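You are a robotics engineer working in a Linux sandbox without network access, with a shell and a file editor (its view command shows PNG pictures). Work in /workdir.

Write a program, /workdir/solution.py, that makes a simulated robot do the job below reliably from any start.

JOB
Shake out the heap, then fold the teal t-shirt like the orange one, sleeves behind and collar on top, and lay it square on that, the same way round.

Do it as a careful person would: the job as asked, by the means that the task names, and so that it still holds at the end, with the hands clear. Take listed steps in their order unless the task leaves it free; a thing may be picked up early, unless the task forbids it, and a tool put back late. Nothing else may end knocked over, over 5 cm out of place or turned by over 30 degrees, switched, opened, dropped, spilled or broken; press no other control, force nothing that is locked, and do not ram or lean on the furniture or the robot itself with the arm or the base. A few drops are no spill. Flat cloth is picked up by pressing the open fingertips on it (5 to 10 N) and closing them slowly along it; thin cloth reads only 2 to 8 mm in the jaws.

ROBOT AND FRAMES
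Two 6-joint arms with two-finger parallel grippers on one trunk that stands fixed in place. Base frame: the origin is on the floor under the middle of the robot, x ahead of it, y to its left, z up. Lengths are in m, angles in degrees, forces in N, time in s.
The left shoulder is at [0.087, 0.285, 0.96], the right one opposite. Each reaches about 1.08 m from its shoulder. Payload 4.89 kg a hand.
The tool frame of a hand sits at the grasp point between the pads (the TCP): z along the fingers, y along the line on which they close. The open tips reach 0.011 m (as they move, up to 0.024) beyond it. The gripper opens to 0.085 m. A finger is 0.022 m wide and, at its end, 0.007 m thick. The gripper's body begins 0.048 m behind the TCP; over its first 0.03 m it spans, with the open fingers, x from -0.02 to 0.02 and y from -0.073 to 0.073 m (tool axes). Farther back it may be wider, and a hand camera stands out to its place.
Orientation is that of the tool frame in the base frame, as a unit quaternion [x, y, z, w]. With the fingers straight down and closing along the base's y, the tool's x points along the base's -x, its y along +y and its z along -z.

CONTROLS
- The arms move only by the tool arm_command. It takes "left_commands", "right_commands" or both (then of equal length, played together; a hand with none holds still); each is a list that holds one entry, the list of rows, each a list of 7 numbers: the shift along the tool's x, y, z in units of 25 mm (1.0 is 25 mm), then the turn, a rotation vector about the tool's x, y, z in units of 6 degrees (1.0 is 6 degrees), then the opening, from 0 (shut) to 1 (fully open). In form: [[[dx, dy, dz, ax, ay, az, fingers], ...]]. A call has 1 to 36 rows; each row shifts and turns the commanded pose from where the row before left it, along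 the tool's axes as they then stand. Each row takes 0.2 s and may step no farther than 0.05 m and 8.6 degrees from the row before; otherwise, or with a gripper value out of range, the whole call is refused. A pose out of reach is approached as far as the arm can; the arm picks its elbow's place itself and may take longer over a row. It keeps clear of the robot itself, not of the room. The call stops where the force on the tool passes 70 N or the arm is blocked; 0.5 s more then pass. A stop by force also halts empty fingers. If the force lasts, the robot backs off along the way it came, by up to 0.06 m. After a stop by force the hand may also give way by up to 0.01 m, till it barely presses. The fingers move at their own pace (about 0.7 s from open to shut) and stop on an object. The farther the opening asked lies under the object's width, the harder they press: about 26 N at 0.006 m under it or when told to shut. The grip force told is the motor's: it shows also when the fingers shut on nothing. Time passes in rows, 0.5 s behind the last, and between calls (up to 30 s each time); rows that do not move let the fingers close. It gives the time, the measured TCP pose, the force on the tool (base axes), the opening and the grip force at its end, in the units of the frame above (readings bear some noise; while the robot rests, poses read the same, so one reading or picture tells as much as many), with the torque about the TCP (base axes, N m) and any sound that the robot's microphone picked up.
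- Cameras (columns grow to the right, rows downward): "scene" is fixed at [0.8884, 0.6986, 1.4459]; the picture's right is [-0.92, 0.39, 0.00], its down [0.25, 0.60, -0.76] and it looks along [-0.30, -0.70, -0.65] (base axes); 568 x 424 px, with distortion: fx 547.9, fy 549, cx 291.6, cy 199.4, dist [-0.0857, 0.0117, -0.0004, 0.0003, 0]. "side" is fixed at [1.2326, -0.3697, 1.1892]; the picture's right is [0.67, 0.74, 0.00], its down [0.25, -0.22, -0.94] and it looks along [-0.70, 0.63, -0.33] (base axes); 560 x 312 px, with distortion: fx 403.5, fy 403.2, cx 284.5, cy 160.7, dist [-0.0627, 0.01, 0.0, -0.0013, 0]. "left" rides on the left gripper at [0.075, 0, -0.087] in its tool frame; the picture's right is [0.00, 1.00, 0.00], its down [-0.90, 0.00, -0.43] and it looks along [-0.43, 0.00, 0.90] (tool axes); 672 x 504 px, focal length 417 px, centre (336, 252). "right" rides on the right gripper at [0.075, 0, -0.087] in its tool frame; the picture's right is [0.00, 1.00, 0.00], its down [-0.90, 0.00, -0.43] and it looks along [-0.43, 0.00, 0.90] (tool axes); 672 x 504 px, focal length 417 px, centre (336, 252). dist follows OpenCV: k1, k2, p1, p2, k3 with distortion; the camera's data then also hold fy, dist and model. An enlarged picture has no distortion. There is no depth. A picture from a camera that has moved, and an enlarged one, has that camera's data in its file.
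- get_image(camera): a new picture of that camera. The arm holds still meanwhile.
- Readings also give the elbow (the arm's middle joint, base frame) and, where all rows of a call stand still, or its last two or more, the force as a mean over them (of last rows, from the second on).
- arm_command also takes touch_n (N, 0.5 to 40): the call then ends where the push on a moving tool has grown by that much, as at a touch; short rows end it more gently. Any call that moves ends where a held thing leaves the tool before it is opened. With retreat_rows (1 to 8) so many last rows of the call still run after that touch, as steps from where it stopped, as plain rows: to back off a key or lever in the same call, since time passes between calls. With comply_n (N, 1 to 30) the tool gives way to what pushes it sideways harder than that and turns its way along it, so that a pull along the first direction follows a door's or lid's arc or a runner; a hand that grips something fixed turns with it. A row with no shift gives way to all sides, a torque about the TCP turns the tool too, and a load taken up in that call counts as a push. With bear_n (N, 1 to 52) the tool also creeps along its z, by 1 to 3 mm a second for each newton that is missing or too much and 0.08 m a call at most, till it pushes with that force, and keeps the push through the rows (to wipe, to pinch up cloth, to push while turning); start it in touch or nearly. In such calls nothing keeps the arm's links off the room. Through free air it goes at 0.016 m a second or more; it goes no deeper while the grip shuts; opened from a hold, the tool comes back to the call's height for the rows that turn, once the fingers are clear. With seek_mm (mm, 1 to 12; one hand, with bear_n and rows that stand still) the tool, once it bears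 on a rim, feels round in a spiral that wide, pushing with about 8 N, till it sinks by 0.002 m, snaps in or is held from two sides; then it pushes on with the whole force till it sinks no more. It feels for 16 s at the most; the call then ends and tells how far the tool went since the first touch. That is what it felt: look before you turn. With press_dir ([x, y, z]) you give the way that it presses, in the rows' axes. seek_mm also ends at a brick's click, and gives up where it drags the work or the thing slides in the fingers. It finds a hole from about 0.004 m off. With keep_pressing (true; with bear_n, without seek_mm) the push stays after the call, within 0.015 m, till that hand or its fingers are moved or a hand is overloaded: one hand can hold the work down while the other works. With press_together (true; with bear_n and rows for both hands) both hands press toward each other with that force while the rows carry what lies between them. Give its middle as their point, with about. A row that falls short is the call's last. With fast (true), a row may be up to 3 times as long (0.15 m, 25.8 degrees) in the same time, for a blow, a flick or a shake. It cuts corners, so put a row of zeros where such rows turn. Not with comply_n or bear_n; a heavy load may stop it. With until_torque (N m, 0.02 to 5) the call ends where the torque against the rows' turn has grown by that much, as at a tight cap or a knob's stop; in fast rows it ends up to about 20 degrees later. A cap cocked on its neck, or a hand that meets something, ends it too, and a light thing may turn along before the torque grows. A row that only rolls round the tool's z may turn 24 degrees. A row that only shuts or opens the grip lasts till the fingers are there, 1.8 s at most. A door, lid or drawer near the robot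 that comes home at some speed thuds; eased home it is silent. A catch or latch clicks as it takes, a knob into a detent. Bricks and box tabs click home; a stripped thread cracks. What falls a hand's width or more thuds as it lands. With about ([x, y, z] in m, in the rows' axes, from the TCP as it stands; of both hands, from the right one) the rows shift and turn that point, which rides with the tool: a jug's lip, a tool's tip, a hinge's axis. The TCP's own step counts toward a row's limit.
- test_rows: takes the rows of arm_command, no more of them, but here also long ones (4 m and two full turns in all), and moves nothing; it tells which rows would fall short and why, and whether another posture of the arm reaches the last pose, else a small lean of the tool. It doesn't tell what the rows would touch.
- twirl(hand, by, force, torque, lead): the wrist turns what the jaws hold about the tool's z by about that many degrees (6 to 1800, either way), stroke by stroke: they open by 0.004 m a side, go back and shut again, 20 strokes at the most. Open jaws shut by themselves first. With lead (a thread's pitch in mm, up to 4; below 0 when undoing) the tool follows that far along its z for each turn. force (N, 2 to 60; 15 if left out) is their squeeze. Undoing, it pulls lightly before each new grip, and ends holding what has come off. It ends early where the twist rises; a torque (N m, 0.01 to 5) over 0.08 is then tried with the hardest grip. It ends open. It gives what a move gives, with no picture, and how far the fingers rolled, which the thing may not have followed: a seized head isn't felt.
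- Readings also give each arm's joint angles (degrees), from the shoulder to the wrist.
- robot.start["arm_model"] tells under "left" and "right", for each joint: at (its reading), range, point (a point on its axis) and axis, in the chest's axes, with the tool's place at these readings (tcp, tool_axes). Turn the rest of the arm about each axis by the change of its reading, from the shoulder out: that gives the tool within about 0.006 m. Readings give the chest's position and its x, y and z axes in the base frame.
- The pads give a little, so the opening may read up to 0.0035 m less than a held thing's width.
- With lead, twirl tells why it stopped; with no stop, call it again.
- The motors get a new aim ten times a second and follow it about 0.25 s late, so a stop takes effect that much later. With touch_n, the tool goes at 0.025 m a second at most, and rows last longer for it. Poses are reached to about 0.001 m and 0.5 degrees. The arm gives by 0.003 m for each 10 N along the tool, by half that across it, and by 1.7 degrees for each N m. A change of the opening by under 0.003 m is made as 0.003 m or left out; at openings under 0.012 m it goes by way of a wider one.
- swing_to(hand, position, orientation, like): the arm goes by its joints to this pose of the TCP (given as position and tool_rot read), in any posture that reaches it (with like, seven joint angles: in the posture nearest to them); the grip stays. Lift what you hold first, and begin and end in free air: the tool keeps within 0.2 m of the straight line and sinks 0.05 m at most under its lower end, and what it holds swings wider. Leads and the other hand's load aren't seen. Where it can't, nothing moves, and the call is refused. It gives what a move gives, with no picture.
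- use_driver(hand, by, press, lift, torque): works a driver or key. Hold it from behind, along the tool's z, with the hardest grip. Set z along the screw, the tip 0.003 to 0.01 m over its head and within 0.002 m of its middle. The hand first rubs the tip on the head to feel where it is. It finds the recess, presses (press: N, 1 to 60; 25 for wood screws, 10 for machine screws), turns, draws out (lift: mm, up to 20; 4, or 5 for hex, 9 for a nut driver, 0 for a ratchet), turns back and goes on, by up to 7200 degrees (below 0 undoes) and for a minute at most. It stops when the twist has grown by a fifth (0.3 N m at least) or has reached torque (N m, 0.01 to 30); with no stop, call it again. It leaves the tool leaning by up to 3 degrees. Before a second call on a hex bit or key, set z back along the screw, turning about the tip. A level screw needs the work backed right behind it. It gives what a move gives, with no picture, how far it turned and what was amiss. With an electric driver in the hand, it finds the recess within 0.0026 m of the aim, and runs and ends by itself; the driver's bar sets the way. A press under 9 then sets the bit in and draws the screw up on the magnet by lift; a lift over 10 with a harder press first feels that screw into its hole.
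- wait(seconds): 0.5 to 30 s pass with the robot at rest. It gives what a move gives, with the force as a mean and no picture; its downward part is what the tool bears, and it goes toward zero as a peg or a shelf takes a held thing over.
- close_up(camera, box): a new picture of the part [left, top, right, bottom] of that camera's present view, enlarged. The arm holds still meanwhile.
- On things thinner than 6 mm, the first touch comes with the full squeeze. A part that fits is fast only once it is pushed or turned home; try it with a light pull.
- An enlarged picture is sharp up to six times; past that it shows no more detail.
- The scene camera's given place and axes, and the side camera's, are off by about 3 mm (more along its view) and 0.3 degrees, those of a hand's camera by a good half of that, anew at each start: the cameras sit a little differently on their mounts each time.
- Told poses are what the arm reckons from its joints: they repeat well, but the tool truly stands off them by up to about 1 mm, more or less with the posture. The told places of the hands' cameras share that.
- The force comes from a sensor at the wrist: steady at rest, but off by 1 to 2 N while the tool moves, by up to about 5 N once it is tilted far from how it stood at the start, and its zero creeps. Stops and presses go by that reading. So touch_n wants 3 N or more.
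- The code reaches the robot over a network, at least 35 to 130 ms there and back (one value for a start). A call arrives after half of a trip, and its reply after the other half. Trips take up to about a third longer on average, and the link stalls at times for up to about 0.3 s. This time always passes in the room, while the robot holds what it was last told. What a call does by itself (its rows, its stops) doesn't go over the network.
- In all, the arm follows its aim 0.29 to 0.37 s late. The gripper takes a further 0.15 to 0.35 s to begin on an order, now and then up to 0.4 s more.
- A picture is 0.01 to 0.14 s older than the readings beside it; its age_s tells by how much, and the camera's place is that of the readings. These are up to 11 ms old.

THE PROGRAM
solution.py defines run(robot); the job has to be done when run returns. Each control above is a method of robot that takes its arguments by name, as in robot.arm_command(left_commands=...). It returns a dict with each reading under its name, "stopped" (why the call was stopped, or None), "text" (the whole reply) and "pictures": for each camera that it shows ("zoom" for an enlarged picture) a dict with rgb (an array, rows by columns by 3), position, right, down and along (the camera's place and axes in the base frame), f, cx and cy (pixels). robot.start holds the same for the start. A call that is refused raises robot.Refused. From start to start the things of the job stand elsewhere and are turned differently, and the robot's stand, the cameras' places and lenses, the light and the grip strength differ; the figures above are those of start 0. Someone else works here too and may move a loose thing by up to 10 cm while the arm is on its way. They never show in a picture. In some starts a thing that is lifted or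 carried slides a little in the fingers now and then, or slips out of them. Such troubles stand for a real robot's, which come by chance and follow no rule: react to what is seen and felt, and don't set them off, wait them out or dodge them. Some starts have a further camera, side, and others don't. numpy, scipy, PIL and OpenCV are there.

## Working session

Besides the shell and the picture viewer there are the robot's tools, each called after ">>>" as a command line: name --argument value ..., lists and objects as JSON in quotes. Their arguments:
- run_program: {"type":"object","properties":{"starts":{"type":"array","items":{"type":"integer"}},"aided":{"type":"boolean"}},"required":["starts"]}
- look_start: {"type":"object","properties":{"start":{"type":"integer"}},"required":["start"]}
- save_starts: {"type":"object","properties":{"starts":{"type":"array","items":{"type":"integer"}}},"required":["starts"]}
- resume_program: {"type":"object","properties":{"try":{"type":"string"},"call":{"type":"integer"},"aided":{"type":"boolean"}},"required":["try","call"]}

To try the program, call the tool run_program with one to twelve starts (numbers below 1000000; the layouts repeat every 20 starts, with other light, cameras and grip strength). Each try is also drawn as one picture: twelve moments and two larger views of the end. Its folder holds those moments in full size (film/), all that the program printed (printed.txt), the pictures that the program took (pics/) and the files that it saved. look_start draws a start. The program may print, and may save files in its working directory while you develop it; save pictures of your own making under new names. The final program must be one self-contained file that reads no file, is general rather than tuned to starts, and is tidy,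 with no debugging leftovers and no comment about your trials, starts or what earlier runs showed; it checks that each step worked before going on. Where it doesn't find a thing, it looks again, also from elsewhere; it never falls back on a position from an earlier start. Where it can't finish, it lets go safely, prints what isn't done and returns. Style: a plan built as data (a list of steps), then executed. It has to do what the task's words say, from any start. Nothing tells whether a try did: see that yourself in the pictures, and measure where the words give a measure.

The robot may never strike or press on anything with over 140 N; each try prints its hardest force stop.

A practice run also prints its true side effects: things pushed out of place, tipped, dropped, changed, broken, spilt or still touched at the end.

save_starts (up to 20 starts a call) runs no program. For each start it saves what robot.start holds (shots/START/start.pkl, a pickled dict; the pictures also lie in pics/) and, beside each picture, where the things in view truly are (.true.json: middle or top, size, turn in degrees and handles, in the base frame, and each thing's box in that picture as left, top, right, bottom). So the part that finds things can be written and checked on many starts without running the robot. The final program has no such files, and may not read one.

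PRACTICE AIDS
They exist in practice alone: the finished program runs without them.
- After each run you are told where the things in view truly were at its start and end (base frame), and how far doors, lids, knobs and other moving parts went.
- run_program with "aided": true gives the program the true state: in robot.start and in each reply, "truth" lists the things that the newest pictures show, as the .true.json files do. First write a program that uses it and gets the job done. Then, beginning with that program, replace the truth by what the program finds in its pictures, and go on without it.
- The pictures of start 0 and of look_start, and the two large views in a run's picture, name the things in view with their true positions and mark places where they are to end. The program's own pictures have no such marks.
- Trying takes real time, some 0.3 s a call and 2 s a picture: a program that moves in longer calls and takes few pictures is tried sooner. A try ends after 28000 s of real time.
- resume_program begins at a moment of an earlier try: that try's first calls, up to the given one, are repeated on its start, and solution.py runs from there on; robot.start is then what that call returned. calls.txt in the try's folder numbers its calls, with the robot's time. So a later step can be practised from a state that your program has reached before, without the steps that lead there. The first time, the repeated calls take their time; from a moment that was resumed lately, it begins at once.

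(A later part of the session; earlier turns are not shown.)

```bash
cd /workdir; cat dev/core.py
```

```text
"""Shake out the heaped teal t-shirt, fold it like the orange one and lay it square on that."""
from contextlib import suppress
from dataclasses import dataclass
from typing import Callable

import cv2
import numpy as np
from scipy import ndimage
from scipy.interpolate import CubicHermiteSpline
from scipy.spatial.transform import Rotation

# ------------------------------------------------------------------ the robot

HANDS = ('left', 'right')
OTHER = {'left': 'right', 'right': 'left'}
ARM_BASE = {'left': np.array([0.06, 0.42]), 'right': np.array([0.06, -0.42])}
SHOULDER_Z, ARM_OFFSET, ARM_SPAN, WRIST_LINK, TOOL_LENGTH = 0.96, 0.134, 0.808, 0.10, 0.242
CAMERA_IN_TOOL = np.array([0.075, 0.0, -0.087])
FINGERS_DOWN = np.diag([-1.0, 1.0, -1.0])
OPEN, THINNEST_HOLD = 0.085, 0.0007
KEEP = np.nan


class Trouble(Exception):
    """A step did not work; the text says what was seen or felt."""


class Missed(Trouble):
    """The fingers took no hold, so the cloth lies as it lay."""


def unit(angle):
    return np.array([np.cos(np.radians(angle)), np.sin(np.radians(angle))])


def angle_of(vector):
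    return np.degrees(np.arctan2(vector[1], vector[0]))


def wrap(angle, period=360.0):
    return (angle + period / 2) % period - period / 2


def heading(hand, xy):
    return angle_of(np.asarray(xy[:2]) - ARM_BASE[hand])


def pose(xy=(KEEP, KEEP), z=KEEP, yaw=KEEP, lean=(KEEP, KEEP), gap=KEEP):
    """A hand's pose as one vector; what is left out stays as it is.

    yaw: turn about the vertical (at 0 the fingers close along y); lean: a level vector, in
    degrees, toward which the fingers are then tipped; gap: the opening in m.
    """
    return np.array([xy[0], xy[1], z, yaw, lean[0], lean[1], gap], float)


def axes_of(p):
    tip = Rotation.from_rotvec([p[5], -p[4], 0], degrees=True)
    return (tip * Rotation.from_euler('z', p[3], degrees=True)).as_matrix() @ FINGERS_DOWN


def in_reach(hand, p):
    along = axes_of(p)[:, 2]
    wrist = p[:3] - TOOL_LENGTH * along
    level = wrist[:2] - ARM_BASE[hand]
    distance = max(np.linalg.norm(level), ARM_OFFSET)
    aside = np.degrees(np.arcsin(ARM_OFFSET / distance)) * (1 if hand == 'left' else -1)
    link = np.array([-along[2], along[:2] @ unit(angle_of(level) + aside)])
    joint = np.array([np.sqrt(distance ** 2 - ARM_OFFSET ** 2), wrist[2] - SHOULDER_Z])
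    return np.linalg.norm(joint - WRIST_LINK * link / np.linalg.norm(link)) <= ARM_SPAN


def leaned_to_reach(hand, p):
    """The pose, tipped away from the arm's base as little as is needed to get there."""
    q = p.copy()
    while not in_reach(hand, q) and np.linalg.norm(q[4:6]) < 88:
        q[4:6] += 2 * unit(heading(hand, p))
    return q if in_reach(hand, q) or p[2] > SHOULDER_Z else p


def tip_depth(p):
    """How far the lowest fingertip corner lies under the TCP."""
    up = np.abs(axes_of(p)[2])
    return up @ [0.011, p[6] / 2 + 0.007, 0.024 - 0.013 * (p[6] / OPEN) ** 2]


class Arms:
    """Moves the hands along waypoints given in the base frame."""

    def __init__(self, robot):
        self.robot = robot
        self.readings = robot.start
        self.gap = self.gaps_as_read()
        self.yaw = {h: 0.0 for h in HANDS}      # within half a turn of how far each wrist is wound

    def opening(self, hand):
        return self.readings[hand + '_opening']

    def gaps_as_read(self):
        return {h: min(self.opening(h), OPEN) if self.opening(h) > 0.015 else 0.0 for h in HANDS}

    def holds(self, hand):
        return self.gap[hand] == 0 and self.opening(hand) >= THINNEST_HOLD

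    def now(self, hand):
        at = np.array(self.readings[hand + '_position'])
        axes = Rotation.from_quat(self.readings[hand + '_tool_rot']).as_matrix()
        lean = np.degrees(np.arccos(np.clip(-axes[2, 2], -1, 1))) * unit(angle_of(axes[:, 2]))
        upright = (axes_of(pose(yaw=0, lean=lean)) @ FINGERS_DOWN).T @ axes
        yaw = self.yaw[hand] + wrap(angle_of(-upright[:, 0]) - self.yaw[hand])
        return pose(at, at[2], yaw, lean, self.gap[hand])

    def move(self, paths, step=0.048, **options):
        """Runs each hand's waypoints, leg by leg together.

        step: the length of a row, for all legs or for each; one over 5 cm makes it a fast move.
        """
        legs = max(len(path) for path in paths.values())
        steps = np.broadcast_to(step, legs)
        fast = steps.max() > 0.05
        tracks = {h: [self.now(h)] for h in paths}
        for leg, step in enumerate(steps):
            goals, rows = {}, 1
            for hand, path in paths.items():
                here, goal = tracks[hand][-1], path[min(leg, len(path) - 1)]
                goal = np.where(np.isnan(goal), here, goal)
                goals[hand] = goal = goal if 'bear_n' in options else leaned_to_reach(hand, goal)
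                change = goal - here
                turn = abs(change[3]) + np.linalg.norm(change[4:6])
                rows = max(rows, np.linalg.norm(change[:3]) / step, turn / (22 if step > 0.05 else 8.3))
            for hand, track in tracks.items():
                track += list(np.linspace(track[-1], goals[hand], int(np.ceil(rows - 1e-6)) + 1)[1:])
        commands = {h + '_commands': self.rows(track) for h, track in tracks.items()}
        if fast:
            options['fast'] = True
        for first in range(0, len(tracks[hand]) - 1, 36):
            part = {name: [rows[first:first + 36]] for name, rows in commands.items()}
            self.readings = self.robot.arm_command(**part, **options)
            for hand, track in tracks.items():
                self.yaw[hand] = (track[first][3] + track[first:first + 37][-1][3]) / 2
            if self.readings['stopped'] and 'touch_n' not in options:
                self.gap = self.gaps_as_read()
                raise Trouble(self.readings['stopped'])
        for hand, track in tracks.items():
            self.gap[hand] = track[-1][6]

    @staticmethod
    def rows(track):
        rows = []
        for a, b in zip(track, track[1:]):
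            back = axes_of(a).T
            turn = Rotation.from_matrix(back @ axes_of(b)).as_rotvec(degrees=True)
            row = [*back @ (b[:3] - a[:3]) / 0.025, *turn / 6, np.clip(b[6] / OPEN, 0, 1)]
            rows.append([round(float(x), 5) for x in row])
        return rows

    def picture(self, camera):
        return self.robot.get_image(camera=camera)['pictures'][camera]


# ------------------------------------------------------------------ pictures

CELL = 0.002
MAP_X, MAP_Y = np.arange(0.44, 1.30, CELL), np.arange(-0.34, 0.96, CELL)


def channels(picture):
    return np.moveaxis(cv2.GaussianBlur(picture['rgb'], (3, 3), 0).astype(np.float32) + 2, -1, 0)


def teal_pixels(picture):
    r, g, b = channels(picture)
    return (g > 1.27 * r) & (b > 0.97 * r) & (b > 0.58 * g) & (b < 1.06 * g)


def orange_pixels(picture):
    r, g, b = channels(picture)
    return (r > 1.3 * g) & (g > 1.4 * b) & (r > 50)


def largest_patch(mask):
    """The largest connected patch, its holes filled."""
    clean = cv2.morphologyEx(mask.astype(np.uint8), cv2.MORPH_OPEN, np.ones((3, 3), np.uint8))
    clean = cv2.morphologyEx(clean, cv2.MORPH_CLOSE, np.ones((3, 3), np.uint8))
    outlines = cv2.findContours(clean, cv2.RETR_EXTERNAL, cv2.CHAIN_APPROX_NONE)[0]
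    patch = np.zeros(mask.shape, np.uint8)
    if outlines:
        cv2.drawContours(patch, [max(outlines, key=cv2.contourArea)], 0, 1, cv2.FILLED)
    return patch > 0


def print_pixels(picture, cloth):
    """The chest print: light spots that the cloth surrounds."""
    patch = largest_patch(cloth)
    if not patch.any():
        return patch
    green = channels(picture)[1]
    return patch & ~cloth & (green > 1.2 * np.median(green[patch]))


def sample(picture, mask, points):
    """The mask's value where the picture shows each of the points."""
    ray = points - picture['position']
    depth = np.maximum(ray @ picture['along'], 1e-6)
    x, y = ray @ picture['right'] / depth, ray @ picture['down'] / depth
    k1, k2 = picture['dist'][:2] if 'dist' in picture else (0, 0)
    r2 = np.minimum(x * x + y * y, 2)
    bend = 1 + k1 * r2 + k2 * r2 * r2
    col = np.floor(picture['cx'] + picture['f'] * x * bend).astype(int)
    row = np.floor(picture['cy'] + picture.get('fy', picture['f']) * y * bend).astype(int)
    inside = (col >= 0) & (col < mask.shape[1]) & (row >= 0) & (row < mask.shape[0])
    return inside & mask[np.where(inside, row, 0), np.where(inside, col, 0)]


def map_of(picture, mask, z):
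    """A picture's mask as seen from straight above, for things at the height z."""
    return sample(picture, mask, np.stack(np.broadcast_arrays(MAP_X[:, None], MAP_Y[None], z), -1))


def points_of(top_view):
    rows, cols = np.nonzero(top_view)
    return np.stack([MAP_X[rows], MAP_Y[cols]], 1)


def lowest_tip(pictures, holder):
    """Where hanging cloth can be taken just above its lowest point, from its silhouettes.

    One picture gives no depth, so the cloth is then taken to hang straight under its holder.
    """
    span = np.arange(-0.18, 0.18, 0.006)
    heights = np.arange(holder[2] - 0.66, holder[2] - 0.12, 0.006)
    points = np.stack(np.meshgrid(holder[0] + span, holder[1] + span, heights), -1).reshape(-1, 3)
    if len(pictures) == 1:
        points = points[np.abs((points - holder)[:, :2] @ unit(angle_of(pictures[0]['along']))) < 0.01]
    for picture in pictures:
        points = points[sample(picture, largest_patch(teal_pixels(picture)), points)]
    if len(points) < 30:
        raise Trouble('no cloth hangs from the hand')
    bottom = np.sort(points[:, 2])[2]
    end = points[points[:, 2] <= bottom + 0.007]
    end = end[np.argmin(np.linalg.norm(end - np.median(end, 0), axis=1))]
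    near = (np.linalg.norm(points[:, :2] - end[:2], axis=1) < 0.03) & (points[:, 2] < bottom + 0.025)
    return np.append(points[near, :2].mean(0), bottom + 0.022)


# ------------------------------------------------------------------ shapes on the table

# The shirt's pattern: u runs across from its middle, v down from the tips of its collar.
COLLAR, CUFF, HEM = np.array([0.059, 0.0]), np.array([0.270, 0.118]), np.array([0.167, 0.475])
# Its edge from corner to corner: how far along (and how much that may vary), how sharp a bend (and ditto).
CUFF_TO_ARMPIT = [(0.10, 0.013, 72, 15), (0.042, 0.016, -65, 20)]
CUFF_TO_COLLAR = [(-0.238, 0.018, 40, 14), (-0.06, 0.02, -10, 6), (-0.06, 0.02, 38, 16)]
ARMPIT_TO_HEM = [(0.27, 0.02, 80, 15)]
NEAR, FAR = -1, 1


@dataclass
class Lie:
    """Where the pattern lies: the top of its collar, the direction of its hem, and which side counts as u > 0."""
    origin: np.ndarray
    turn: float
    side: int = FAR

    @classmethod
    def through(cls, origin, uv, xy, side):
        """The lie with this origin in which the pattern's point uv lies toward xy."""
        return cls(origin, angle_of(xy - origin) - side * angle_of(uv[::-1]), side)

    def direction(self, uv):
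        return np.asarray(uv) @ np.array([self.side * unit(self.turn + 90), unit(self.turn)])

    def place(self, uv):
        return self.origin + self.direction(uv)

    def in_pattern(self, xy):
        return (np.asarray(xy) - self.origin) @ self.direction(np.eye(2)).T


@dataclass
class Box:
    """The rectangle round a folded shirt; ahead is the direction of its collar end."""
    middle: np.ndarray
    ahead: float
    length: float
    width: float

    @classmethod
    def around(cls, points, roughly_ahead):
        def at(ahead):
            axes = np.array([unit(ahead), unit(ahead + 90)])
            low, high = np.percentile(points @ axes.T, [0.2, 99.8], axis=0)
            return cls((low + high) / 2 @ axes, ahead, *(high - low + CELL))
        return min((at(roughly_ahead + turn) for turn in np.arange(-40, 40.1, 0.5)), key=lambda b: b.length * b.width)

    def place(self, along, across=0.0):
        return self.middle + along * unit(self.ahead) + across * unit(self.ahead + 90)


class Outline:
    """A cloth's edge as a ring of evenly spaced points; on the given side it runs from the collar to the hem."""

    def __init__(self, cloth, side):
        cells = max(cv2.findContours(cloth.astype(np.uint8), cv2.RETR_EXTERNAL, cv2.CHAIN_APPROX_NONE)[0], key=len)[:, 0]
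        ring = np.stack([MAP_X[cells[:, 1]], MAP_Y[cells[:, 0]]], 1)[::-side]
        ring = ndimage.gaussian_filter1d(ring, 1.0, 0, mode='wrap')
        run = np.append(0, np.cumsum(np.linalg.norm(np.diff(ring, axis=0), axis=1)))
        self.points = np.stack([np.interp(np.arange(0, run[-1], CELL), run, c) for c in ring.T], 1)
        ahead = angle_of((np.roll(self.points, -9, 0) - self.points).T)
        self.bend = side * wrap(np.roll(ahead, 9) - ahead)
        self.side = side

    def at(self, index, further=0.0):
        return self.points[np.round(np.asarray(index) + further / CELL).astype(int) % len(self.points)]

    def corners(self):
        return np.nonzero((self.bend == ndimage.maximum_filter1d(self.bend, 15, mode='wrap')) & (self.bend > 40))[0]

    def follow(self, start, legs):
        """Finds corner after corner of the pattern's edge; returns their indices and how badly they fit."""
        found, misfit = [], 0.0
        for length, give, bend, sway in legs:
            run = np.arange(max(abs(length) - 2.5 * give, 0.014), abs(length) + 2.5 * give, CELL)
            index = start + np.round(np.sign(length) * run / CELL).astype(int)
            sharpness = self.bend[index % len(self.bend)] / bend
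            detour = run - np.linalg.norm(self.at(index) - self.at(start), axis=1)
            cost = (((run - abs(length)) / give) ** 2 + (np.maximum(1 - sharpness, 0) * bend / sway) ** 2
                    + (detour / (0.002 + 0.03 * abs(length))) ** 2 + 1 - sharpness)
            start = index[cost.argmin()]
            found.append(start)
            misfit += min(cost.min(), 9)
        return found, misfit


class Sleeve:
    """One side of the shirt, traced along the outline from a corner that is taken for the top of its cuff."""

    def __init__(self, outline, cuff):
        self.outline, self.cuff = outline, cuff
        (self.cuff_low, armpit), under = outline.follow(cuff, CUFF_TO_ARMPIT)
        (self.neck, _, across), over = outline.follow(cuff, CUFF_TO_COLLAR)
        (self.hem,), self.hem_misfit = outline.follow(armpit, ARMPIT_TO_HEM)
        self.misfit = under + over + min(((outline.bend[cuff] - 80) / 15) ** 2, 9)
        self.lie = Lie.through(outline.at([self.neck, across]).mean(0), CUFF, outline.at(cuff), outline.side)

    def shoulder_spot(self, u):
        """Where to pinch the shoulder, that far from the shirt's middle."""
        edge = self.outline.at(np.interp(u, (COLLAR[0], CUFF[0]), (self.neck, self.cuff)))
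        return edge + self.lie.direction((0, 0.022))

    def lies_flat(self):
        """Whether the side runs straight down to a square hem; the lie is then set by that corner."""
        lie = Lie.through(self.lie.origin, HEM, self.outline.at(self.hem), self.lie.side)
        hem = lie.in_pattern(self.outline.at(self.hem, np.arange(0.008, 0.22, CELL)))[:, 1]
        note('    flat', round(self.hem_misfit, 1), np.round([hem[0], np.ptp(hem[:50]), np.ptp(hem)], 3))
        flat = self.hem_misfit < 3 and hem[0] > HEM[1] - 0.025 and np.ptp(hem[:50]) < 0.015 and np.ptp(hem) < 0.028
        if flat:
            self.lie = lie
        return flat


class View:
    """A cloth as seen from straight above."""

    def __init__(self, picture, colour, z):
        pixels = colour(picture)
        self.cloth = largest_patch(map_of(picture, pixels, z))
        self.area = self.cloth.sum() * CELL ** 2
        self.points = points_of(self.cloth)
        self.chest_print = points_of(map_of(picture, print_pixels(picture, pixels), z) & self.cloth)

    @property
    def face_up(self):
        return len(self.chest_print) * CELL ** 2 > 0.001

    def free_sleeve(self, sides, hem_toward=0.0, within=180.0):
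        """The sleeve that shows best in the outline, of a shirt whose hem lies roughly that way; or None."""
        outlines = [Outline(self.cloth, side) for side in sides]
        sleeves = [Sleeve(outline, corner) for outline in outlines for corner in outline.corners()]
        sleeves = [s for s in sleeves if s.misfit < 12 and abs(wrap(s.lie.turn - hem_toward)) <= within]
        return min(sleeves, key=lambda s: s.misfit, default=None)

    def outermost(self, near, outward, within):
        """The cloth's outermost point in a direction, close to where a corner is expected."""
        points = self.points[np.linalg.norm(self.points - near, axis=1) < within]
        if len(points) < 20:
            raise Trouble('a corner of the shirt is not where its outline puts it')
        out = points @ outward
        return points[out > out.max() - 0.003].mean(0)

    def innermost(self, least_x):
        """The point that lies deepest inside the part of the cloth beyond that x."""
        depth = ndimage.distance_transform_edt(self.cloth & (MAP_X[:, None] > least_x))
        return points_of(depth == depth.max())[0]

    def extent(self, lie, axis, at):
        """The cloth's least and greatest u (axis 0) or v (axis 1) where the other one is near at."""
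        uv = lie.in_pattern(self.points)
        band = uv[np.abs(uv[:, 1 - axis] - at) < 0.008, axis]
        if len(band) < 20:
            raise Trouble('a part of the shirt is not where it was laid')
        return np.array([band.min(), band.max()])

    def folded_box(self):
        """The box of a folded shirt that lies face up: its print sits away from the collar."""
        if not self.face_up:
            raise Trouble('the folded shirt shows no print')
        return Box.around(self.points, angle_of(self.points.mean(0) - self.chest_print.mean(0)))
```

```bash
cd /workdir; cat dev/hooks.py dev/e7.py; cat mine/t7.py
```

```text
# ---- dev hooks
import time, json, traceback
_log = open('log.txt', 'w')
def note(*a): print(*a, file=_log, flush=True)
class TimeUp(Exception): pass
class Spy:
    limit = 1e9
    def __init__(s, r): s._r = r; s.start = r.start; s.Refused = r.Refused; s.n = 0; s.t0 = time.time(); s.clock = 0
    def __getattr__(s, name):
        def call(**kw):
            if s.clock > s.limit: raise TimeUp()
            o = getattr(s._r, name)(**kw); s.n += 1
            who = '.'.join([f.name for f in traceback.extract_stack()[:-1] if f.name not in ('move', 'picture', '<module>', 'go')][-2:])
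            if 'clock' in o:
                s.clock = o['clock']
                f = lambda h: '%d,%d,%d o%.1f F%d,%d,%d' % (*np.round(np.array(o[h+'_position'])*1000), o[h+'_opening']*1000, *np.round(o[h+'_wrist_force']))
                extra = [l for l in o['text'].split('\n') if not any(l.startswith(k) for k in ('clock', 'left', 'right', 'chest'))]
                note('%d %.1f/%.0f %s | L %s | R %s %s' % (s.n, o['clock'], time.time()-s.t0, who, f('left'), f('right'), (o['stopped'] or ' '.join(extra))[:150]))
            else:
                t = [t for t in o.get('truth') or [] if 'teal' in t['name']]
                note(s.n, who, 'PIC', kw.get('camera'), [t[0].get(k) for k in ('own_corners', 'neck', 'top_z', 'lies_open')] if t else '')
                for c, p in o.get('pictures', {}).items():
                    n = 'c%03d_%s_%s' % (s.n, who, c)
                    cv2.imwrite(n + '.png', p['rgb'][..., ::-1])
                    json.dump({k: (v.tolist() if hasattr(v, 'tolist') else v) for k, v in p.items() if k != 'rgb'}, open(n + '.json', 'w'))
            return o
        return call
_fs = View.free_sleeve
def _f(self, *a):
    r = _fs(self, *a); note('    fit', r and (r.lie.origin.round(3).tolist(), round(r.lie.turn), r.lie.side), round(r.misfit, 1) if r else 'none', 'area', round(self.area, 3), 'print', len(self.chest_print)); return r
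View.free_sleeve = _f
_tip = lowest_tip
def lowest_tip(*a):
    r = _tip(*a); note('    tip', r.round(3)); return r
HOMES = [[0.516, 0.375, 1.05, 0.554, -0.086, 1.052], [0.501, 0.359, 0.99, 0.559, -0.039, 1.053], [0.671, 0.399, 1.031, 0.643, -0.073, 0.99], [0.611, 0.515, 0.998, 0.543, -0.137, 1.063], [0.513, 0.444, 1.059, 0.559, -0.045, 1.068], [0.608, 0.376, 1.036, 0.643, -0.077, 0.998], [0.498, 0.427, 1.048, 0.613, -0.089, 1.031], [0.642, 0.418, 0.998, 0.628, -0.141, 0.989], [0.539, 0.395, 0.978, 0.553, -0.091, 1.005], [0.636, 0.48, 0.974, 0.594, -0.07, 0.999], [0.524, 0.362, 1.063, 0.609, -0.075, 1.006], [0.67, 0.442, 1.047, 0.542, -0.143, 1.023], [0.548, 0.332, 0.986, 0.559, -0.045, 1.012], [0.522, 0.319, 0.975, 0.641, -0.087, 0.979], [0.499, 0.443, 0.989, 0.558, -0.05, 1.036], [0.52, 0.392, 1.046, 0.556, -0.07, 1.053], [0.622, 0.392, 1.016, 0.557, -0.061, 0.998], [0.626, 0.448, 1.057, 0.559, -0.04, 1.075], [0.61, 0.452, 0.995, 0.556, -0.075, 1.048], [0.64, 0.479, 1.042, 0.556, -0.071, 1.013]]
def layout(robot): return int(np.argmin(np.linalg.norm(np.array(HOMES)-[*robot.start['left_position'], *robot.start['right_position']], axis=1)))

VARS = {
 2:  ('side', .036, .05, 1, .018, .92, .02, .06),
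 5:  ('end', .036, .05, 1, .018, .92, .014, .10),
 7:  ('side', .036, .05, 0, .018, .92, .014, .10),
 9:  ('end', .042, .042, 0, .018, .85, .02, .06),
 11: ('side', .036, .05, 1, .028, .92, .014, .08),
 13: ('end', .042, .05, 1, .028, .85, .02, .08),
 14: ('end', .03, .05, 0, .028, .92, .014, .06),
 19: ('side', .036, .05, 1, .018, .85, .02, .10),
 0:  ('end', .036, .042, 1, .018, .92, .02, .08),
 1:  ('side', .036, .05, 0, .018, .85, .02, .08),
 4:  ('side', .036, .05, 1, .028, .92, .02, .06),
 6:  ('end', .036, .05, 0, .018, .92, .02, .10)}
VAR = {}
def run(robot):
    k = layout(robot)
    VAR.update(zip(('flip', 'v', 'gap', 'brush', 'cuff', 'arc', 'hem_in', 'rise'), VARS[k]))
    note(k, VAR)
    robot = Spy(robot); robot.limit = 250
    for s in PLAN[-3:]: s.back_to = None
    try: execute(Job(robot), robot)
    except TimeUp as e: note('TROUBLE', repr(e))
    except Exception: note(traceback.format_exc())
import sys,os,glob; sys.path.insert(0,'/workdir/dev'); os.makedirs('/tmp/t',exist_ok=True); os.chdir('/tmp/t')
import stub,geo,numpy as np,cv2,traceback
G={}; exec(open('/workdir/solution.py').read(),G); G['_log']=sys.stdout
k=int(sys.argv[1])
L=lambda r,s,c: geo.load(glob.glob(f'/workdir/runs/{r}_start{s}/c{c:03d}*left.png')[0])
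tips=iter([[.76,.05,1.2]]*2+[[.72,.18,1.0]]*2+[[.76,.05,.97]]*90)
G['lowest_tip']=lambda p,h: np.array(next(tips))
def synth(x,y,src):
    p=dict(src); im=np.full_like(p['rgb'],150)
    def fill(P,c):
        P=np.array(P)+[x,y]; cv2.fillPoly(im,[np.round(geo.project(p,np.c_[P,np.full(len(P),.752)])[0]).astype(np.int32)],c)
    fill([[-.12,-.105],[.12,-.105],[.12,.105],[-.12,.105]],(40,120,105)); fill([[-.08,-.03],[-.02,-.03],[-.02,.03],[-.08,.03]],(230,230,220))
    p['rgb']=im; return p
pile=geo.load(glob.glob(f'/workdir/runs/0[01][067]_start{k}/c002*left.png')[0])
seq=iter([pile,L('010',14,4),L('010',14,27),L('010',14,37),L('010',14,47),L('010',14,55),L('010',14,61),L('010',14,67),pile,synth(.75,.1,L('010',14,67)),synth(.78,.6,pile)]+[pile]*5)
def pics(c,s):
    if c=='left' and s.r['left_position'][2]>1.3 and abs(s.r['left_position'][0]-.655)<.01: return next(seq)
    return pile
S=stub.Stub(pics,k); _a=S.arm_command
def a(**kw):
    o=_a(**kw)
    if '-q' in sys.argv: print('     q',S.q['left'].round(),S.q['right'].round())
    return o
S.arm_command=a
G['run'](S)
```

```bash
cd /workdir; cat dev/job.py
```

```text
# ------------------------------------------------------------------ the job

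TABLE_Z, TABLE_EDGE, PILE_TOP = 0.74, 0.58, 0.785
OVERHEAD = pose((0.655, 0.16), 1.315, 0, (0, 0), OPEN)
OVER_PILE = pose((0.655, 0.56), 1.315, 0, (0, 0), OPEN)
RIGHT_ASIDE = pose((0.55, -0.20), 1.00, 0, (0, 0), OPEN)
HANG_AT, HANG_Z = {'left': (0.74, 0.20), 'right': (0.76, 0.05)}, 1.48
LOOK_FROM = {'left': -60.0, 'right': 75.0}
TAKE_FROM = {'left': -15.0, 'right': 30.0}
SIDE = {'left': 1, 'right': -1}
PINCH_GAP = 0.042
DIAGONAL = 0.445
SLEEVE_HOLD, SHOULDER_FOLD, HEM_FOLD = 0.195, 0.112, 0.097
BUNDLE_AT = np.array([0.75, 0.10])


def level_hand(at, z, direction, gap=KEEP, lean=78):
    return pose(at, z, direction, lean * unit(direction), gap)


def watching(target, direction, distance):
    """The pose whose camera faces the target from that level distance."""
    p = level_hand((0, 0), 0, direction, OPEN, 70)
    p[:3] = target - distance * np.append(unit(direction), 0) - axes_of(p) @ CAMERA_IN_TOOL
    return p


def first_watch(hand):
    return watching(np.append(HANG_AT[OTHER[hand]], HANG_Z - 0.36), LOOK_FROM[hand], 0.42)


def advanced(p, by, gap=KEEP):
    """The pose moved along its own fingers."""
    at = p[:3] + by * axes_of(p)[:, 2]
    return pose(at, at[2], p[3], p[4:6], gap)


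def raised(p, by):
    return p + pose((0, 0), by, 0, (0, 0), 0)


def resting(p, surface):
    """The pose at the height where its lowest fingertip touches the surface."""
    return pose(p[:2], surface + tip_depth(p), p[3], p[4:6], p[6])


def shutting(p):
    """Waypoints that shut the fingers, inching on so that no row waits for them."""
    return [advanced(p, 0.001 * k, 0) for k in range(1, 6)]


@dataclass
class Line:
    """Both hands holding cloth along y: the left one at y, the right one a span from it."""
    y: float
    span: float

    def at(self, x, height, lean, left_ahead=(0, 0)):
        return {'left': pose((x + left_ahead[0], self.y), TABLE_Z + height + left_ahead[1], -90, (lean, 0)),
                'right': pose((x, self.y - self.span), TABLE_Z + height, 90, (lean, 0))}


class Job:
    def __init__(self, robot):
        self.arms = Arms(robot)
        self.view = self.pile = self.lie = self.collar_y = None

    # ---- looking

    def look(self, z=TABLE_Z + 0.004, places=(OVERHEAD, OVER_PILE), colour=teal_pixels):
        """Looks down from one place after another till the cloth is in view."""
        for place in places:
            aside = {} if self.arms.holds('right') else {'right': [RIGHT_ASIDE]}
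            self.arms.move({'left': [place], **aside}, step=0.13)
            self.view = View(self.arms.picture('left'), colour, z)
            if self.view.area > 0.015:
                return self.view
        raise Trouble('the shirt is not in view')

    def see_pile(self):
        view = self.look(PILE_TOP - 0.005, (OVER_PILE, OVERHEAD), orange_pixels)
        self.pile = view.folded_box()
        self.collar_y = min(0.38, view.points[:, 1].min() - 0.025)

    def see_sleeve(self, side, hem_toward=-90):
        sleeve = self.look().free_sleeve([side], hem_toward, 45)
        if not sleeve:
            raise Trouble('no sleeve lies free')
        return sleeve

    def see_flat_shirt(self):
        sleeve = self.view.free_sleeve([FAR], -90, 45) if self.arms.now('left')[2] > 1.3 else self.see_sleeve(FAR)
        if not (sleeve and self.view.face_up and sleeve.lies_flat()):
            raise Trouble('the shirt does not lie flat')
        return sleeve

    def see_one_side_folded(self):
        sleeve = self.see_sleeve(FAR)
        if self.view.face_up or not sleeve.lies_flat():
            raise Trouble('the shirt does not lie flat on its chest')
        folds = [-self.view.extent(sleeve.lie, 0, v)[0] for v in (0.07, 0.25, 0.43)]
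        note('    folds', np.round(folds, 3), sleeve.lie)
        if np.abs(np.array(folds) - 0.103).max() > 0.022:
            raise Trouble('the first side is not folded straight')
        self.lie = sleeve.lie
        return sleeve

    def see_folded(self, thickness, ahead, length):
        """The box of the shirt, which has to fill a rectangle of that length and the pile's width."""
        view = self.look(TABLE_Z + thickness)
        box = Box.around(view.points, ahead)
        note('    box', np.round([*box.middle, box.ahead, box.length, box.width, view.area / (box.length * box.width)], 3).tolist())
        if abs(box.length - length) > 0.035 or abs(box.width - 0.21) > 0.035 or view.area < 0.8 * box.length * box.width:
            raise Trouble('the folds do not lie square')
        return box

    # ---- taking hold, carrying and letting go

    def check_held(self, *hands):
        for hand in hands:
            if not self.arms.holds(hand):
                raise Trouble(f'the {hand} hand holds no cloth')

    def check_taken(self, *hands):
        if not all(self.arms.holds(h) for h in hands):
            self.let_go(*hands)
            raise Missed('the fingers shut on no cloth')

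    def come_down(self, poses):
        self.arms.move({h: [raised(p, by) for by in (0.08, 0.081, 0.02, 0)] for h, p in poses.items()},
                       step=(0.12, 0.12, 0.03, 0.02))

    def pinch(self, spots, surface=TABLE_Z + 0.004):
        """Presses open fingertips on the cloth and shuts them along it."""
        usual = pose(z=surface + 0.025, lean=(0, 0), gap=PINCH_GAP)
        self.come_down({h: resting(leaned_to_reach(h, np.where(np.isnan(p), usual, p)), surface + 0.002) for h, p in spots.items()})
        paths = {}
        for hand in spots:
            p = self.arms.now(hand)
            inching = 0.0004 * unit(p[3])
            paths[hand] = [p] * 4 + [pose(p[:2] + k * inching, gap=p[6] * max(0, 1 - k / 5)) for k in range(1, 9)]
        self.arms.move(paths, bear_n=7)
        self.check_taken(*spots)

    def scoop(self, edges, depth, surface=TABLE_Z):
        """Slides a finger under an edge of the folded shirt and shuts on all its layers; the poses lean inward."""
        starts, paths = {}, {}
        for hand, p in edges.items():
            def inside(by, gap, clear):
                return resting(pose(p[:2] + by * unit(angle_of(p[4:6])), 0, p[3], p[4:6], gap), surface + clear)
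            starts[hand], under, shut = inside(-0.008, 0.06, 0.001), inside(depth + 0.012, 0.06, 0.001), inside(depth, 0.008, 0.002)
            paths[hand] = [*np.linspace(under, shut, 5), *shutting(raised(shut, 0.004))]
        self.come_down(starts)
        self.arms.move(paths, step=0.012)
        self.check_taken(*edges)

    def carry(self, holds, step=0.048):
        self.arms.move({h: [p[h] for p in holds] for h in holds[0]}, step)
        self.check_held(*holds[0])

    def let_go(self, *hands, gap=0.03, brush=None):
        """Opens the fingers and draws them out of the cloth: backward, or by the level way given as brush."""
        paths = {}
        for hand in hands:
            p = self.arms.now(hand)
            out = -0.04 * axes_of(p)[:, 2] if brush is None else np.append(brush, 0.002)
            paths[hand] = [pose(p[:2] + k * out[:2], p[2] + k * out[2], gap=gap) for k in (0.04, 0.08, 0.12, 0.16, 0.6, 1)]
            paths[hand].append(pose(z=p[2] + out[2] + 0.048))
        self.arms.move(paths)

    def lifting(self, hand):
        return self.arms.holds(hand) and self.arms.now(hand)[2] > TABLE_Z + 0.12

    def come_clear(self):
        """After a mishap the hands let go, except for one that would drop the shirt or alone still has it."""
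        keeps_right = self.lifting('right') or (self.arms.holds('right') and not self.arms.holds('left'))
        keeper = 'right' if keeps_right else 'left' if self.lifting('left') else None
        hands = [h for h in HANDS if h != keeper and self.arms.gap[h] < OPEN]
        if hands:
            self.let_go(*hands, gap=OPEN if keeper else 0.06)

    # ---- shaking out

    def pick_up(self):
        """Takes the shirt by a sleeve if one lies free, else anywhere; returns the hand that has it."""
        for hand in HANDS:
            if self.lifting(hand):
                return hand
        view = self.look()
        sleeve = view.free_sleeve([NEAR, FAR])
        if sleeve and view.area > 0.05 and sleeve.shoulder_spot(SLEEVE_HOLD)[0] > TABLE_EDGE + 0.025:
            if self.arms.holds('right'):
                self.let_go('right', gap=OPEN)
                self.arms.move({'right': [RIGHT_ASIDE]}, step=0.13)
            self.pinch({'left': pose(sleeve.shoulder_spot(SLEEVE_HOLD), yaw=wrap(sleeve.lie.turn + 45, 180) - 45)})
            return 'left'
        if self.arms.holds('right'):
            return 'right'
        camera = self.arms.now('left')[:2] - [CAMERA_IN_TOOL[0], 0]
        spot = camera + (view.points.mean(0) - camera) * 0.93
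        hand = 'left' if spot[1] > 0.35 else 'right'
        watch = {OTHER[hand]: [first_watch(OTHER[hand])]}
        if view.area < 0.04:
            grip = leaned_to_reach(hand, pose(spot, TABLE_Z + 0.085, heading(hand, spot), (0, 0), OPEN))
            self.arms.move({hand: [advanced(grip, -0.11, OPEN)], **watch}, step=0.12)
            self.arms.move({hand: [grip] + shutting(grip)})
        if not self.arms.holds(hand):
            spot = view.innermost(TABLE_EDGE + 0.01)
            on_pile = np.linalg.norm(spot - self.pile.middle) < 0.17
            self.arms.move(watch, step=0.12)
            self.pinch({hand: pose(spot, yaw=heading(hand, spot))}, (PILE_TOP if on_pile else TABLE_Z) + 0.025)
        return hand

    def hang_from(self, hand):
        up = pose(z=max(self.arms.now(hand)[2], TABLE_Z + 0.25))
        hanging = level_hand(HANG_AT[hand], HANG_Z, heading(hand, HANG_AT[hand]), lean=85)
        other = OTHER[hand]
        self.arms.move({hand: [up, hanging], other: [pose(gap=OPEN), first_watch(other)]}, step=(0.048, 0.08))
        self.check_held(hand)

    def take_lowest(self, hand):
        """Takes the lowest tip of the cloth that hangs from the other hand; returns the length between the hands."""
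        holder = self.arms.now(OTHER[hand])[:3]
        for attempt in range(3):
            if attempt:
                self.arms.move({hand: [advanced(self.arms.now(hand), -0.12, OPEN), first_watch(hand)]}, step=(0.04, 0.1))
            pictures = [self.arms.picture(hand)]
            rough = np.append(holder[:2], lowest_tip(pictures, holder)[2])
            for direction in np.linspace(LOOK_FROM[hand], TAKE_FROM[hand], 3)[1:]:
                self.arms.move({hand: [watching(rough, direction, 0.30)]}, step=0.1)
                pictures.append(self.arms.picture(hand))
            tip = lowest_tip(pictures, holder) + attempt * np.append(0.015 * unit(TAKE_FROM[hand]), 0.012)
            grip = leaned_to_reach(hand, level_hand(tip, tip[2], TAKE_FROM[hand], OPEN))
            self.arms.move({hand: [raised(advanced(grip, -0.09), -0.03), grip] + shutting(grip)})
            self.check_held(OTHER[hand])
            if self.arms.holds(hand):
                return np.linalg.norm(holder - tip)
        self.arms.move({hand: [advanced(self.arms.now(hand), -0.12, OPEN)]})
        self.carry([{OTHER[hand]: pose((0.78, 0.14), TABLE_Z + 0.09, 0, (0, 0))}])
        self.let_go(OTHER[hand], gap=OPEN)
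        raise Trouble('the lowest tip of the hanging shirt could not be taken')

    def hand_over(self, giver, length):
        """Brings the hands side by side, where the giver lets go."""
        apart = min(0.3, 0.85 * length)
        paths = {h: [pose((0.75, 0.12 + SIDE[h] * apart / 2), 1.36)] for h in HANDS}
        back = -0.10 * unit(self.arms.now(giver)[3])
        paths[giver] += [pose(paths[giver][0][:2] + back * k, gap=OPEN) for k in (0.02, 0.04, 0.06, 0.08, 1)]
        self.arms.move(paths)

    def open_heap(self):
        """Works the hands to opposite corners and lays the shirt down stretched; the right hand keeps its hold."""
        holder = self.pick_up()
        for turn in range(4):
            self.hang_from(holder)
            length = self.take_lowest(OTHER[holder])
            note('    length', round(length, 3))
            if length >= DIAGONAL or turn == 3:
                break
            self.hand_over(holder, length)
            holder = OTHER[holder]
        half = min(0.485 * length, 0.24)
        middle, ways = min(0.14, self.collar_y - half), {'left': 0, 'right': 20}
        self.carry([{h: pose((x, middle + SIDE[h] * half), TABLE_Z + height, ways[h], lean * unit(ways[h])) for h in HANDS}
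                    for x, height, lean in [(0.60, 0.42, 50), (0.57, 0.33, 40), (0.885, 0.05, 25)]])
        self.let_go('left', gap=0.05)

    # ---- spreading

    def lift_line(self, shoulder_u, hem_u, longest):
        """Lifts the shirt by the shoulder and the hem that the hands hold, and draws it taut."""
        apart = np.linalg.norm(self.arms.now('left')[:2] - self.arms.now('right')[:2])
        line = Line(self.collar_y - np.interp(shoulder_u, (COLLAR[0], CUFF[0]), (0, CUFF[1])) - 0.022, min(apart + 0.005, longest - 0.05))
        height = hem_u + CUFF[0] + 0.06
        self.carry([{h: pose(z=TABLE_Z + 0.10) for h in HANDS}, line.at(0.82, height, 10, (0, shoulder_u - hem_u))], (0.048, 0.07))
        self.arms.move({'right': [pose((0.82, line.y - longest))]}, step=0.005, touch_n=3)
        self.check_held(*HANDS)
        note('    span', round(line.span, 3), round(line.y - self.arms.now('right')[1], 3))
        line.span = line.y - self.arms.now('right')[1] - 0.008
        return line, height

    def draw_out(self, line, top, extra, body, end):
        """Lays the hanging shirt down from its lower edge on, drawing it toward the robot."""
        path = [(1.02, top - 0.01, 90), (0.93, body + 0.04, 90), (end + 0.045, 0.06, 135), (end, 0.036, 170)]
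        self.carry([line.at(x, height, 40, extra * unit(slant)) for x, height, slant in path])
        self.let_go(*HANDS)

    def shake_and_lay(self, hem_u):
        line, top = self.lift_line(SLEEVE_HOLD, hem_u, 0.405)
        extra = SLEEVE_HOLD - hem_u
        swings = [(0.05, 0.05), (-0.04, 0), (0.05, 0.05), (-0.04, 0), (0, 0)]
        self.carry([line.at(0.86 + dx, top + dz, 10, (0, extra)) for dx, dz in swings], 0.14)
        self.arms.picture('scene')
        self.draw_out(line, top, extra, hem_u + HEM[0], 0.585)

    def pinch_side(self, lie, shoulder, hem):
        self.pinch({'left': pose(shoulder, yaw=wrap(lie.turn)), 'right': pose(hem, yaw=min(wrap(lie.turn + 180), 100))})

    def shake_out(self):
        """Shakes the shirt by its free sleeve and the hem corner that the right hand still holds."""
        sleeve = self.see_sleeve(NEAR, -60)
        self.check_held('right')
        self.pinch({'left': pose(sleeve.shoulder_spot(SLEEVE_HOLD), yaw=wrap(sleeve.lie.turn))})
        self.shake_and_lay(HEM[0] - 0.015)

    def spread(self):
        """Turns the shirt over by its far side until it lies flat, chest up."""
        if any(self.arms.holds(h) for h in HANDS):
            raise Trouble('the shirt hangs from one hand')
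        for _ in range(5):
            sleeve = self.see_sleeve(FAR)
            if sleeve.lies_flat() and self.view.face_up:
                return
            lie = sleeve.lie
            corner = self.view.outermost(lie.place(HEM), lie.direction((0.5, 0.87)), 0.2)
            corner = sleeve.outline.at(sleeve.hem) if sleeve.hem_misfit < 3 else corner
            self.pinch_side(lie, sleeve.shoulder_spot(SLEEVE_HOLD), corner - lie.direction((0.025, 0.02)))
            self.shake_and_lay(HEM[0] - 0.03)
        raise Trouble('the shirt does not come to lie flat')

    # ---- folding

    def fold_first_side(self):
        """Lifts the far fold line, so that the sleeve drops behind, and lays the shirt on its chest."""
        sleeve = self.see_flat_shirt()
        hem = sleeve.outline.at(sleeve.hem, HEM[0] - HEM_FOLD) - sleeve.lie.direction((0, 0.015))
        self.pinch_side(sleeve.lie, sleeve.shoulder_spot(SHOULDER_FOLD), hem)
        line, top = self.lift_line(SHOULDER_FOLD, HEM_FOLD, 0.455)
        self.draw_out(line, top, SHOULDER_FOLD - HEM_FOLD, HEM_FOLD + HEM[0], 0.62)

    def fold_over(self, ends, heights):
        """Carries what each hand holds over in an arc of that height."""
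        starts = {h: self.arms.now(h) for h in ends}
        holds = []
        for angle in np.linspace(0, 180, 9)[1:]:
            part = np.repeat([(1 - unit(angle)[0]) / 2, angle / 180, KEEP], [2, 4, 1])
            holds.append({h: raised(p + part * (ends[h] - p), heights[h] * unit(angle)[1]) for h, p in starts.items()})
        self.carry(holds, 0.04)

    def fold_second_side(self):
        sleeve = self.see_one_side_folded()
        lie, outline = sleeve.lie, sleeve.outline
        along = angle_of(outline.at(sleeve.cuff_low) - outline.at(sleeve.cuff))
        cuff = outline.at(sleeve.cuff, VAR['cuff']) + 0.02 * unit(along - 90)
        self.pinch({'left': pose(cuff, yaw=wrap(along + 90) - 90, gap=0.034),
                    'right': pose(outline.at(sleeve.hem) - lie.direction((VAR['hem_in'], 0.013)), yaw=wrap(lie.turn + 180), gap=0.034)})
        held = {'left': CUFF - 0.02 * unit(31) + VAR['cuff'] * unit(121), 'right': HEM - [VAR['hem_in'], 0.013]}
        folds = {'left': SHOULDER_FOLD + 0.002, 'right': HEM_FOLD - 0.006}
        ends, heights = {}, {}
        for hand, (u, v) in held.items():
            lean = 0 if VAR['brush'] else 50
            yaw = wrap(lie.turn + {'left': -25, 'right': 180}[hand]) if VAR['brush'] else self.arms.now(hand)[3]
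            v = v if hand == 'left' else lie.in_pattern(self.arms.now(hand)[:2])[1]
            clear = 0.018 if not VAR['brush'] else {'left': 0.016, 'right': 0.01}[hand]
            ends[hand] = resting(pose(lie.place((2 * folds[hand] - u, v)), 0, yaw, (lean, 0), 0.03), TABLE_Z + clear)
            heights[hand] = VAR['arc'] * (u - folds[hand])
        self.fold_over(ends, heights)
        self.arms.picture('scene')
        self.let_go(*HANDS, brush=lie.direction((-0.05, 0)) if VAR['brush'] else None)

    def fold_hem_up(self):
        box = self.see_folded(0.007, self.lie.turn + 180, HEM[1])
        lie = Lie(box.place(box.length / 2), box.ahead + 180)
        (low, high), shoulders = self.view.extent(lie, 0, 0.44), self.view.extent(lie, 0, 0.08)
        spots, ends = {}, {}
        for hand, u in {'left': high - 0.022, 'right': low + 0.022}.items():
            yaw, hem = wrap(box.ahead - 90), self.view.extent(lie, 1, u)[1]
            spots[hand] = pose(lie.place((u, hem - 0.02)), yaw=yaw, lean={'left': (0, 0), 'right': (35, 0)}[hand], gap=0.034)
            target = lie.place((u + shoulders.mean() - (low + high) / 2, 0.044))
            ends[hand] = resting(pose(target, 0, yaw, {'left': (0, -30), 'right': (35, 0)}[hand], 0.03), TABLE_Z + 0.018)
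        self.pinch(spots, TABLE_Z + 0.007)
        self.fold_over(ends, {h: 0.13 for h in HANDS})
        self.let_go(*HANDS)

    def turn_over(self):
        """Lifts the folded shirt by its open end and lays it down chest up, its collar away from the robot."""
        box = self.see_folded(0.012, self.lie.turn + 180, 0.245)
        lie, bar = Lie(box.place(box.length / 2), box.ahead + 180), wrap(box.ahead - 90)
        side = VAR['flip'] == 'side'
        v = 0.05 if side else VAR['v']
        low, high = self.view.extent(lie, 0, 0.06)
        if side:
            self.scoop({'left': pose(lie.place((high, v)), 0, bar - 90, -42 * unit(bar)),
                        'right': pose(lie.place((low, v)), 0, bar + 90, 45 * unit(bar))}, 0.02)
        else:
            self.pinch({'left': pose(lie.place((high - 0.025, v)), yaw=bar - 180, gap=VAR['gap']),
                        'right': pose(lie.place((low + 0.025, v)), yaw=bar, lean=25 * unit(bar), gap=VAR['gap'])}, TABLE_Z + 0.012)
        starts = {h: self.arms.now(h) for h in HANDS}
        half = np.linalg.norm(starts['left'][:2] - starts['right'][:2]) / 2 + 0.003
        first, hang = (starts['left'][:2] + starts['right'][:2]) / 2, box.length - v
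        final = np.clip(self.pile.ahead, -15, 15) * 0

        def hold(middle, height, direction, flipped):
            inward = 45 if side else 15
            return {h: pose(middle + SIDE[h] * half * unit(direction), TABLE_Z + height,
                            starts[h][3] + direction - bar + side * SIDE[h] * flipped, -SIDE[h] * inward * unit(direction)) for h in HANDS}
        back, ahead = lie.direction((0, 1)), unit(final)
        fold = BUNDLE_AT - box.length / 2 * ahead
        up = [hold(first + back * hang * (1 - unit(a)[0]) * 0.8, 0.035 + (hang + 0.02) * unit(a)[1], bar, a) for a in (25, 55, 90)]
        self.carry(up, 0.04)
        self.arms.picture('scene')
        over = first + 0.8 * hang * back
        self.carry([hold(over + part * (fold - over), hang + 0.06, bar + part * (final + 90 - bar), 90) for part in (0.25, 0.5, 0.75, 1)], 0.04)
        self.arms.picture('scene')
        floor = 0.035 if side else 0.047
        self.carry([hold(fold + ahead * hang * -unit(a)[0], floor + (hang - 0.025) * unit(a)[1], final + 90, a) for a in (105, 130, 155, 180)], 0.035)
        self.arms.picture('scene')
        self.let_go(*HANDS, gap=0.035, brush=None if side else 0.055 * ahead)

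    # ---- onto the pile

    def lay_on_pile(self):
        """Takes the folded shirt by its left edge and draws it onto the pile, its other edge trailing."""
        self.see_pile()
        box, pile, depth = self.see_folded(0.012, 0, 0.245), self.pile, 0.03
        if not self.view.face_up:
            raise Trouble('the folded shirt lies chest down')
        out, left = unit(box.ahead + 90), unit(pile.ahead + 90)
        self.scoop({'left': pose(box.place(0, box.width / 2), 0, box.ahead, -55 * out)}, depth)
        self.arms.picture('scene')
        reach, rise = box.width - depth, VAR['rise']
        run = np.sqrt(reach ** 2 - rise ** 2)
        start, end = box.place(0, -box.width / 2), pile.place(0, -box.width / 2)
        pull = np.linalg.norm(end - start)
        trail = CubicHermiteSpline([0, 1], [start, end], [pull * out, 1.3 * pull * left])
        holds = []
        for part in np.linspace(0.04, 0.96, 10):
            way = angle_of(trail(part, 1))
            at = trail(part) + run * unit(way)
            floor = np.interp((end - at) @ left, (0.06, 0.2), (PILE_TOP, TABLE_Z))
            holds.append(pose(at, floor + rise + 0.01, way - 90, -55 * unit(way)))
        holds += [pose(end + (reach - back) * left, PILE_TOP + height, pile.ahead, -55 * left) for back, height in [(0.012, 0.055), (0, 0.036)]]
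        self.carry([{'left': p} for p in holds[:5]], 0.035)
        self.arms.picture('scene')
        self.carry([{'left': p} for p in holds[5:]], 0.03)
        self.let_go('left', gap=0.035)

    def square_up(self):
        view, pile = self.look(PILE_TOP + 0.012, (OVER_PILE,)), self.pile
        box = Box.around(view.points, pile.ahead)
        off = box.middle - pile.middle
        note('    result', np.round([off @ unit(pile.ahead), off @ unit(pile.ahead + 90), box.ahead - pile.ahead, box.length, box.width, view.area / (box.length * box.width)], 3).tolist(), pile)
        self.arms.move({'left': [watching(np.append(pile.middle, PILE_TOP + 0.2), 0, 0.33) + pose((0, 0), 0, 0, (-35, 0), 0)]}, step=0.13)
        self.arms.picture('left')


# ------------------------------------------------------------------ the plan

@dataclass
class Step:
    """One step of the plan. It first looks whether the step before it has worked; if not, the plan goes back."""
    what: str
    do: Callable
    back_to: Callable


PLAN = [
    Step('find the pile', Job.see_pile, Job.see_pile),
    Step('open the heap', Job.open_heap, Job.open_heap),
    Step('shake the shirt out', Job.shake_out, Job.open_heap),
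    Step('spread it flat', Job.spread, Job.open_heap),
    Step('fold its first side behind', Job.fold_first_side, Job.spread),
    Step('fold its second side behind', Job.fold_second_side, Job.spread),
    Step('fold its hem up', Job.fold_hem_up, Job.spread),
    Step('turn it collar up', Job.turn_over, Job.open_heap),
    Step('lay it on the pile', Job.lay_on_pile, Job.open_heap),
    Step('square it with the pile', Job.square_up, Job.open_heap),
]
MOST_MISHAPS = 20


def execute(job, robot):
    index = mishaps = misses = 0
    while index < len(PLAN) and mishaps < MOST_MISHAPS:
        step = PLAN[index]
        try:
            step.do(job)
            index, misses = index + 1, 0
        except (Trouble, robot.Refused) as trouble:
            note('TROUBLE', repr(trouble))
            mishaps, misses = mishaps + 1, misses + 1
            with suppress(Trouble, robot.Refused):
                job.come_clear()
            if not isinstance(trouble, Missed) or misses > 2:
                index, misses = [s.do for s in PLAN].index(step.back_to), 0
```

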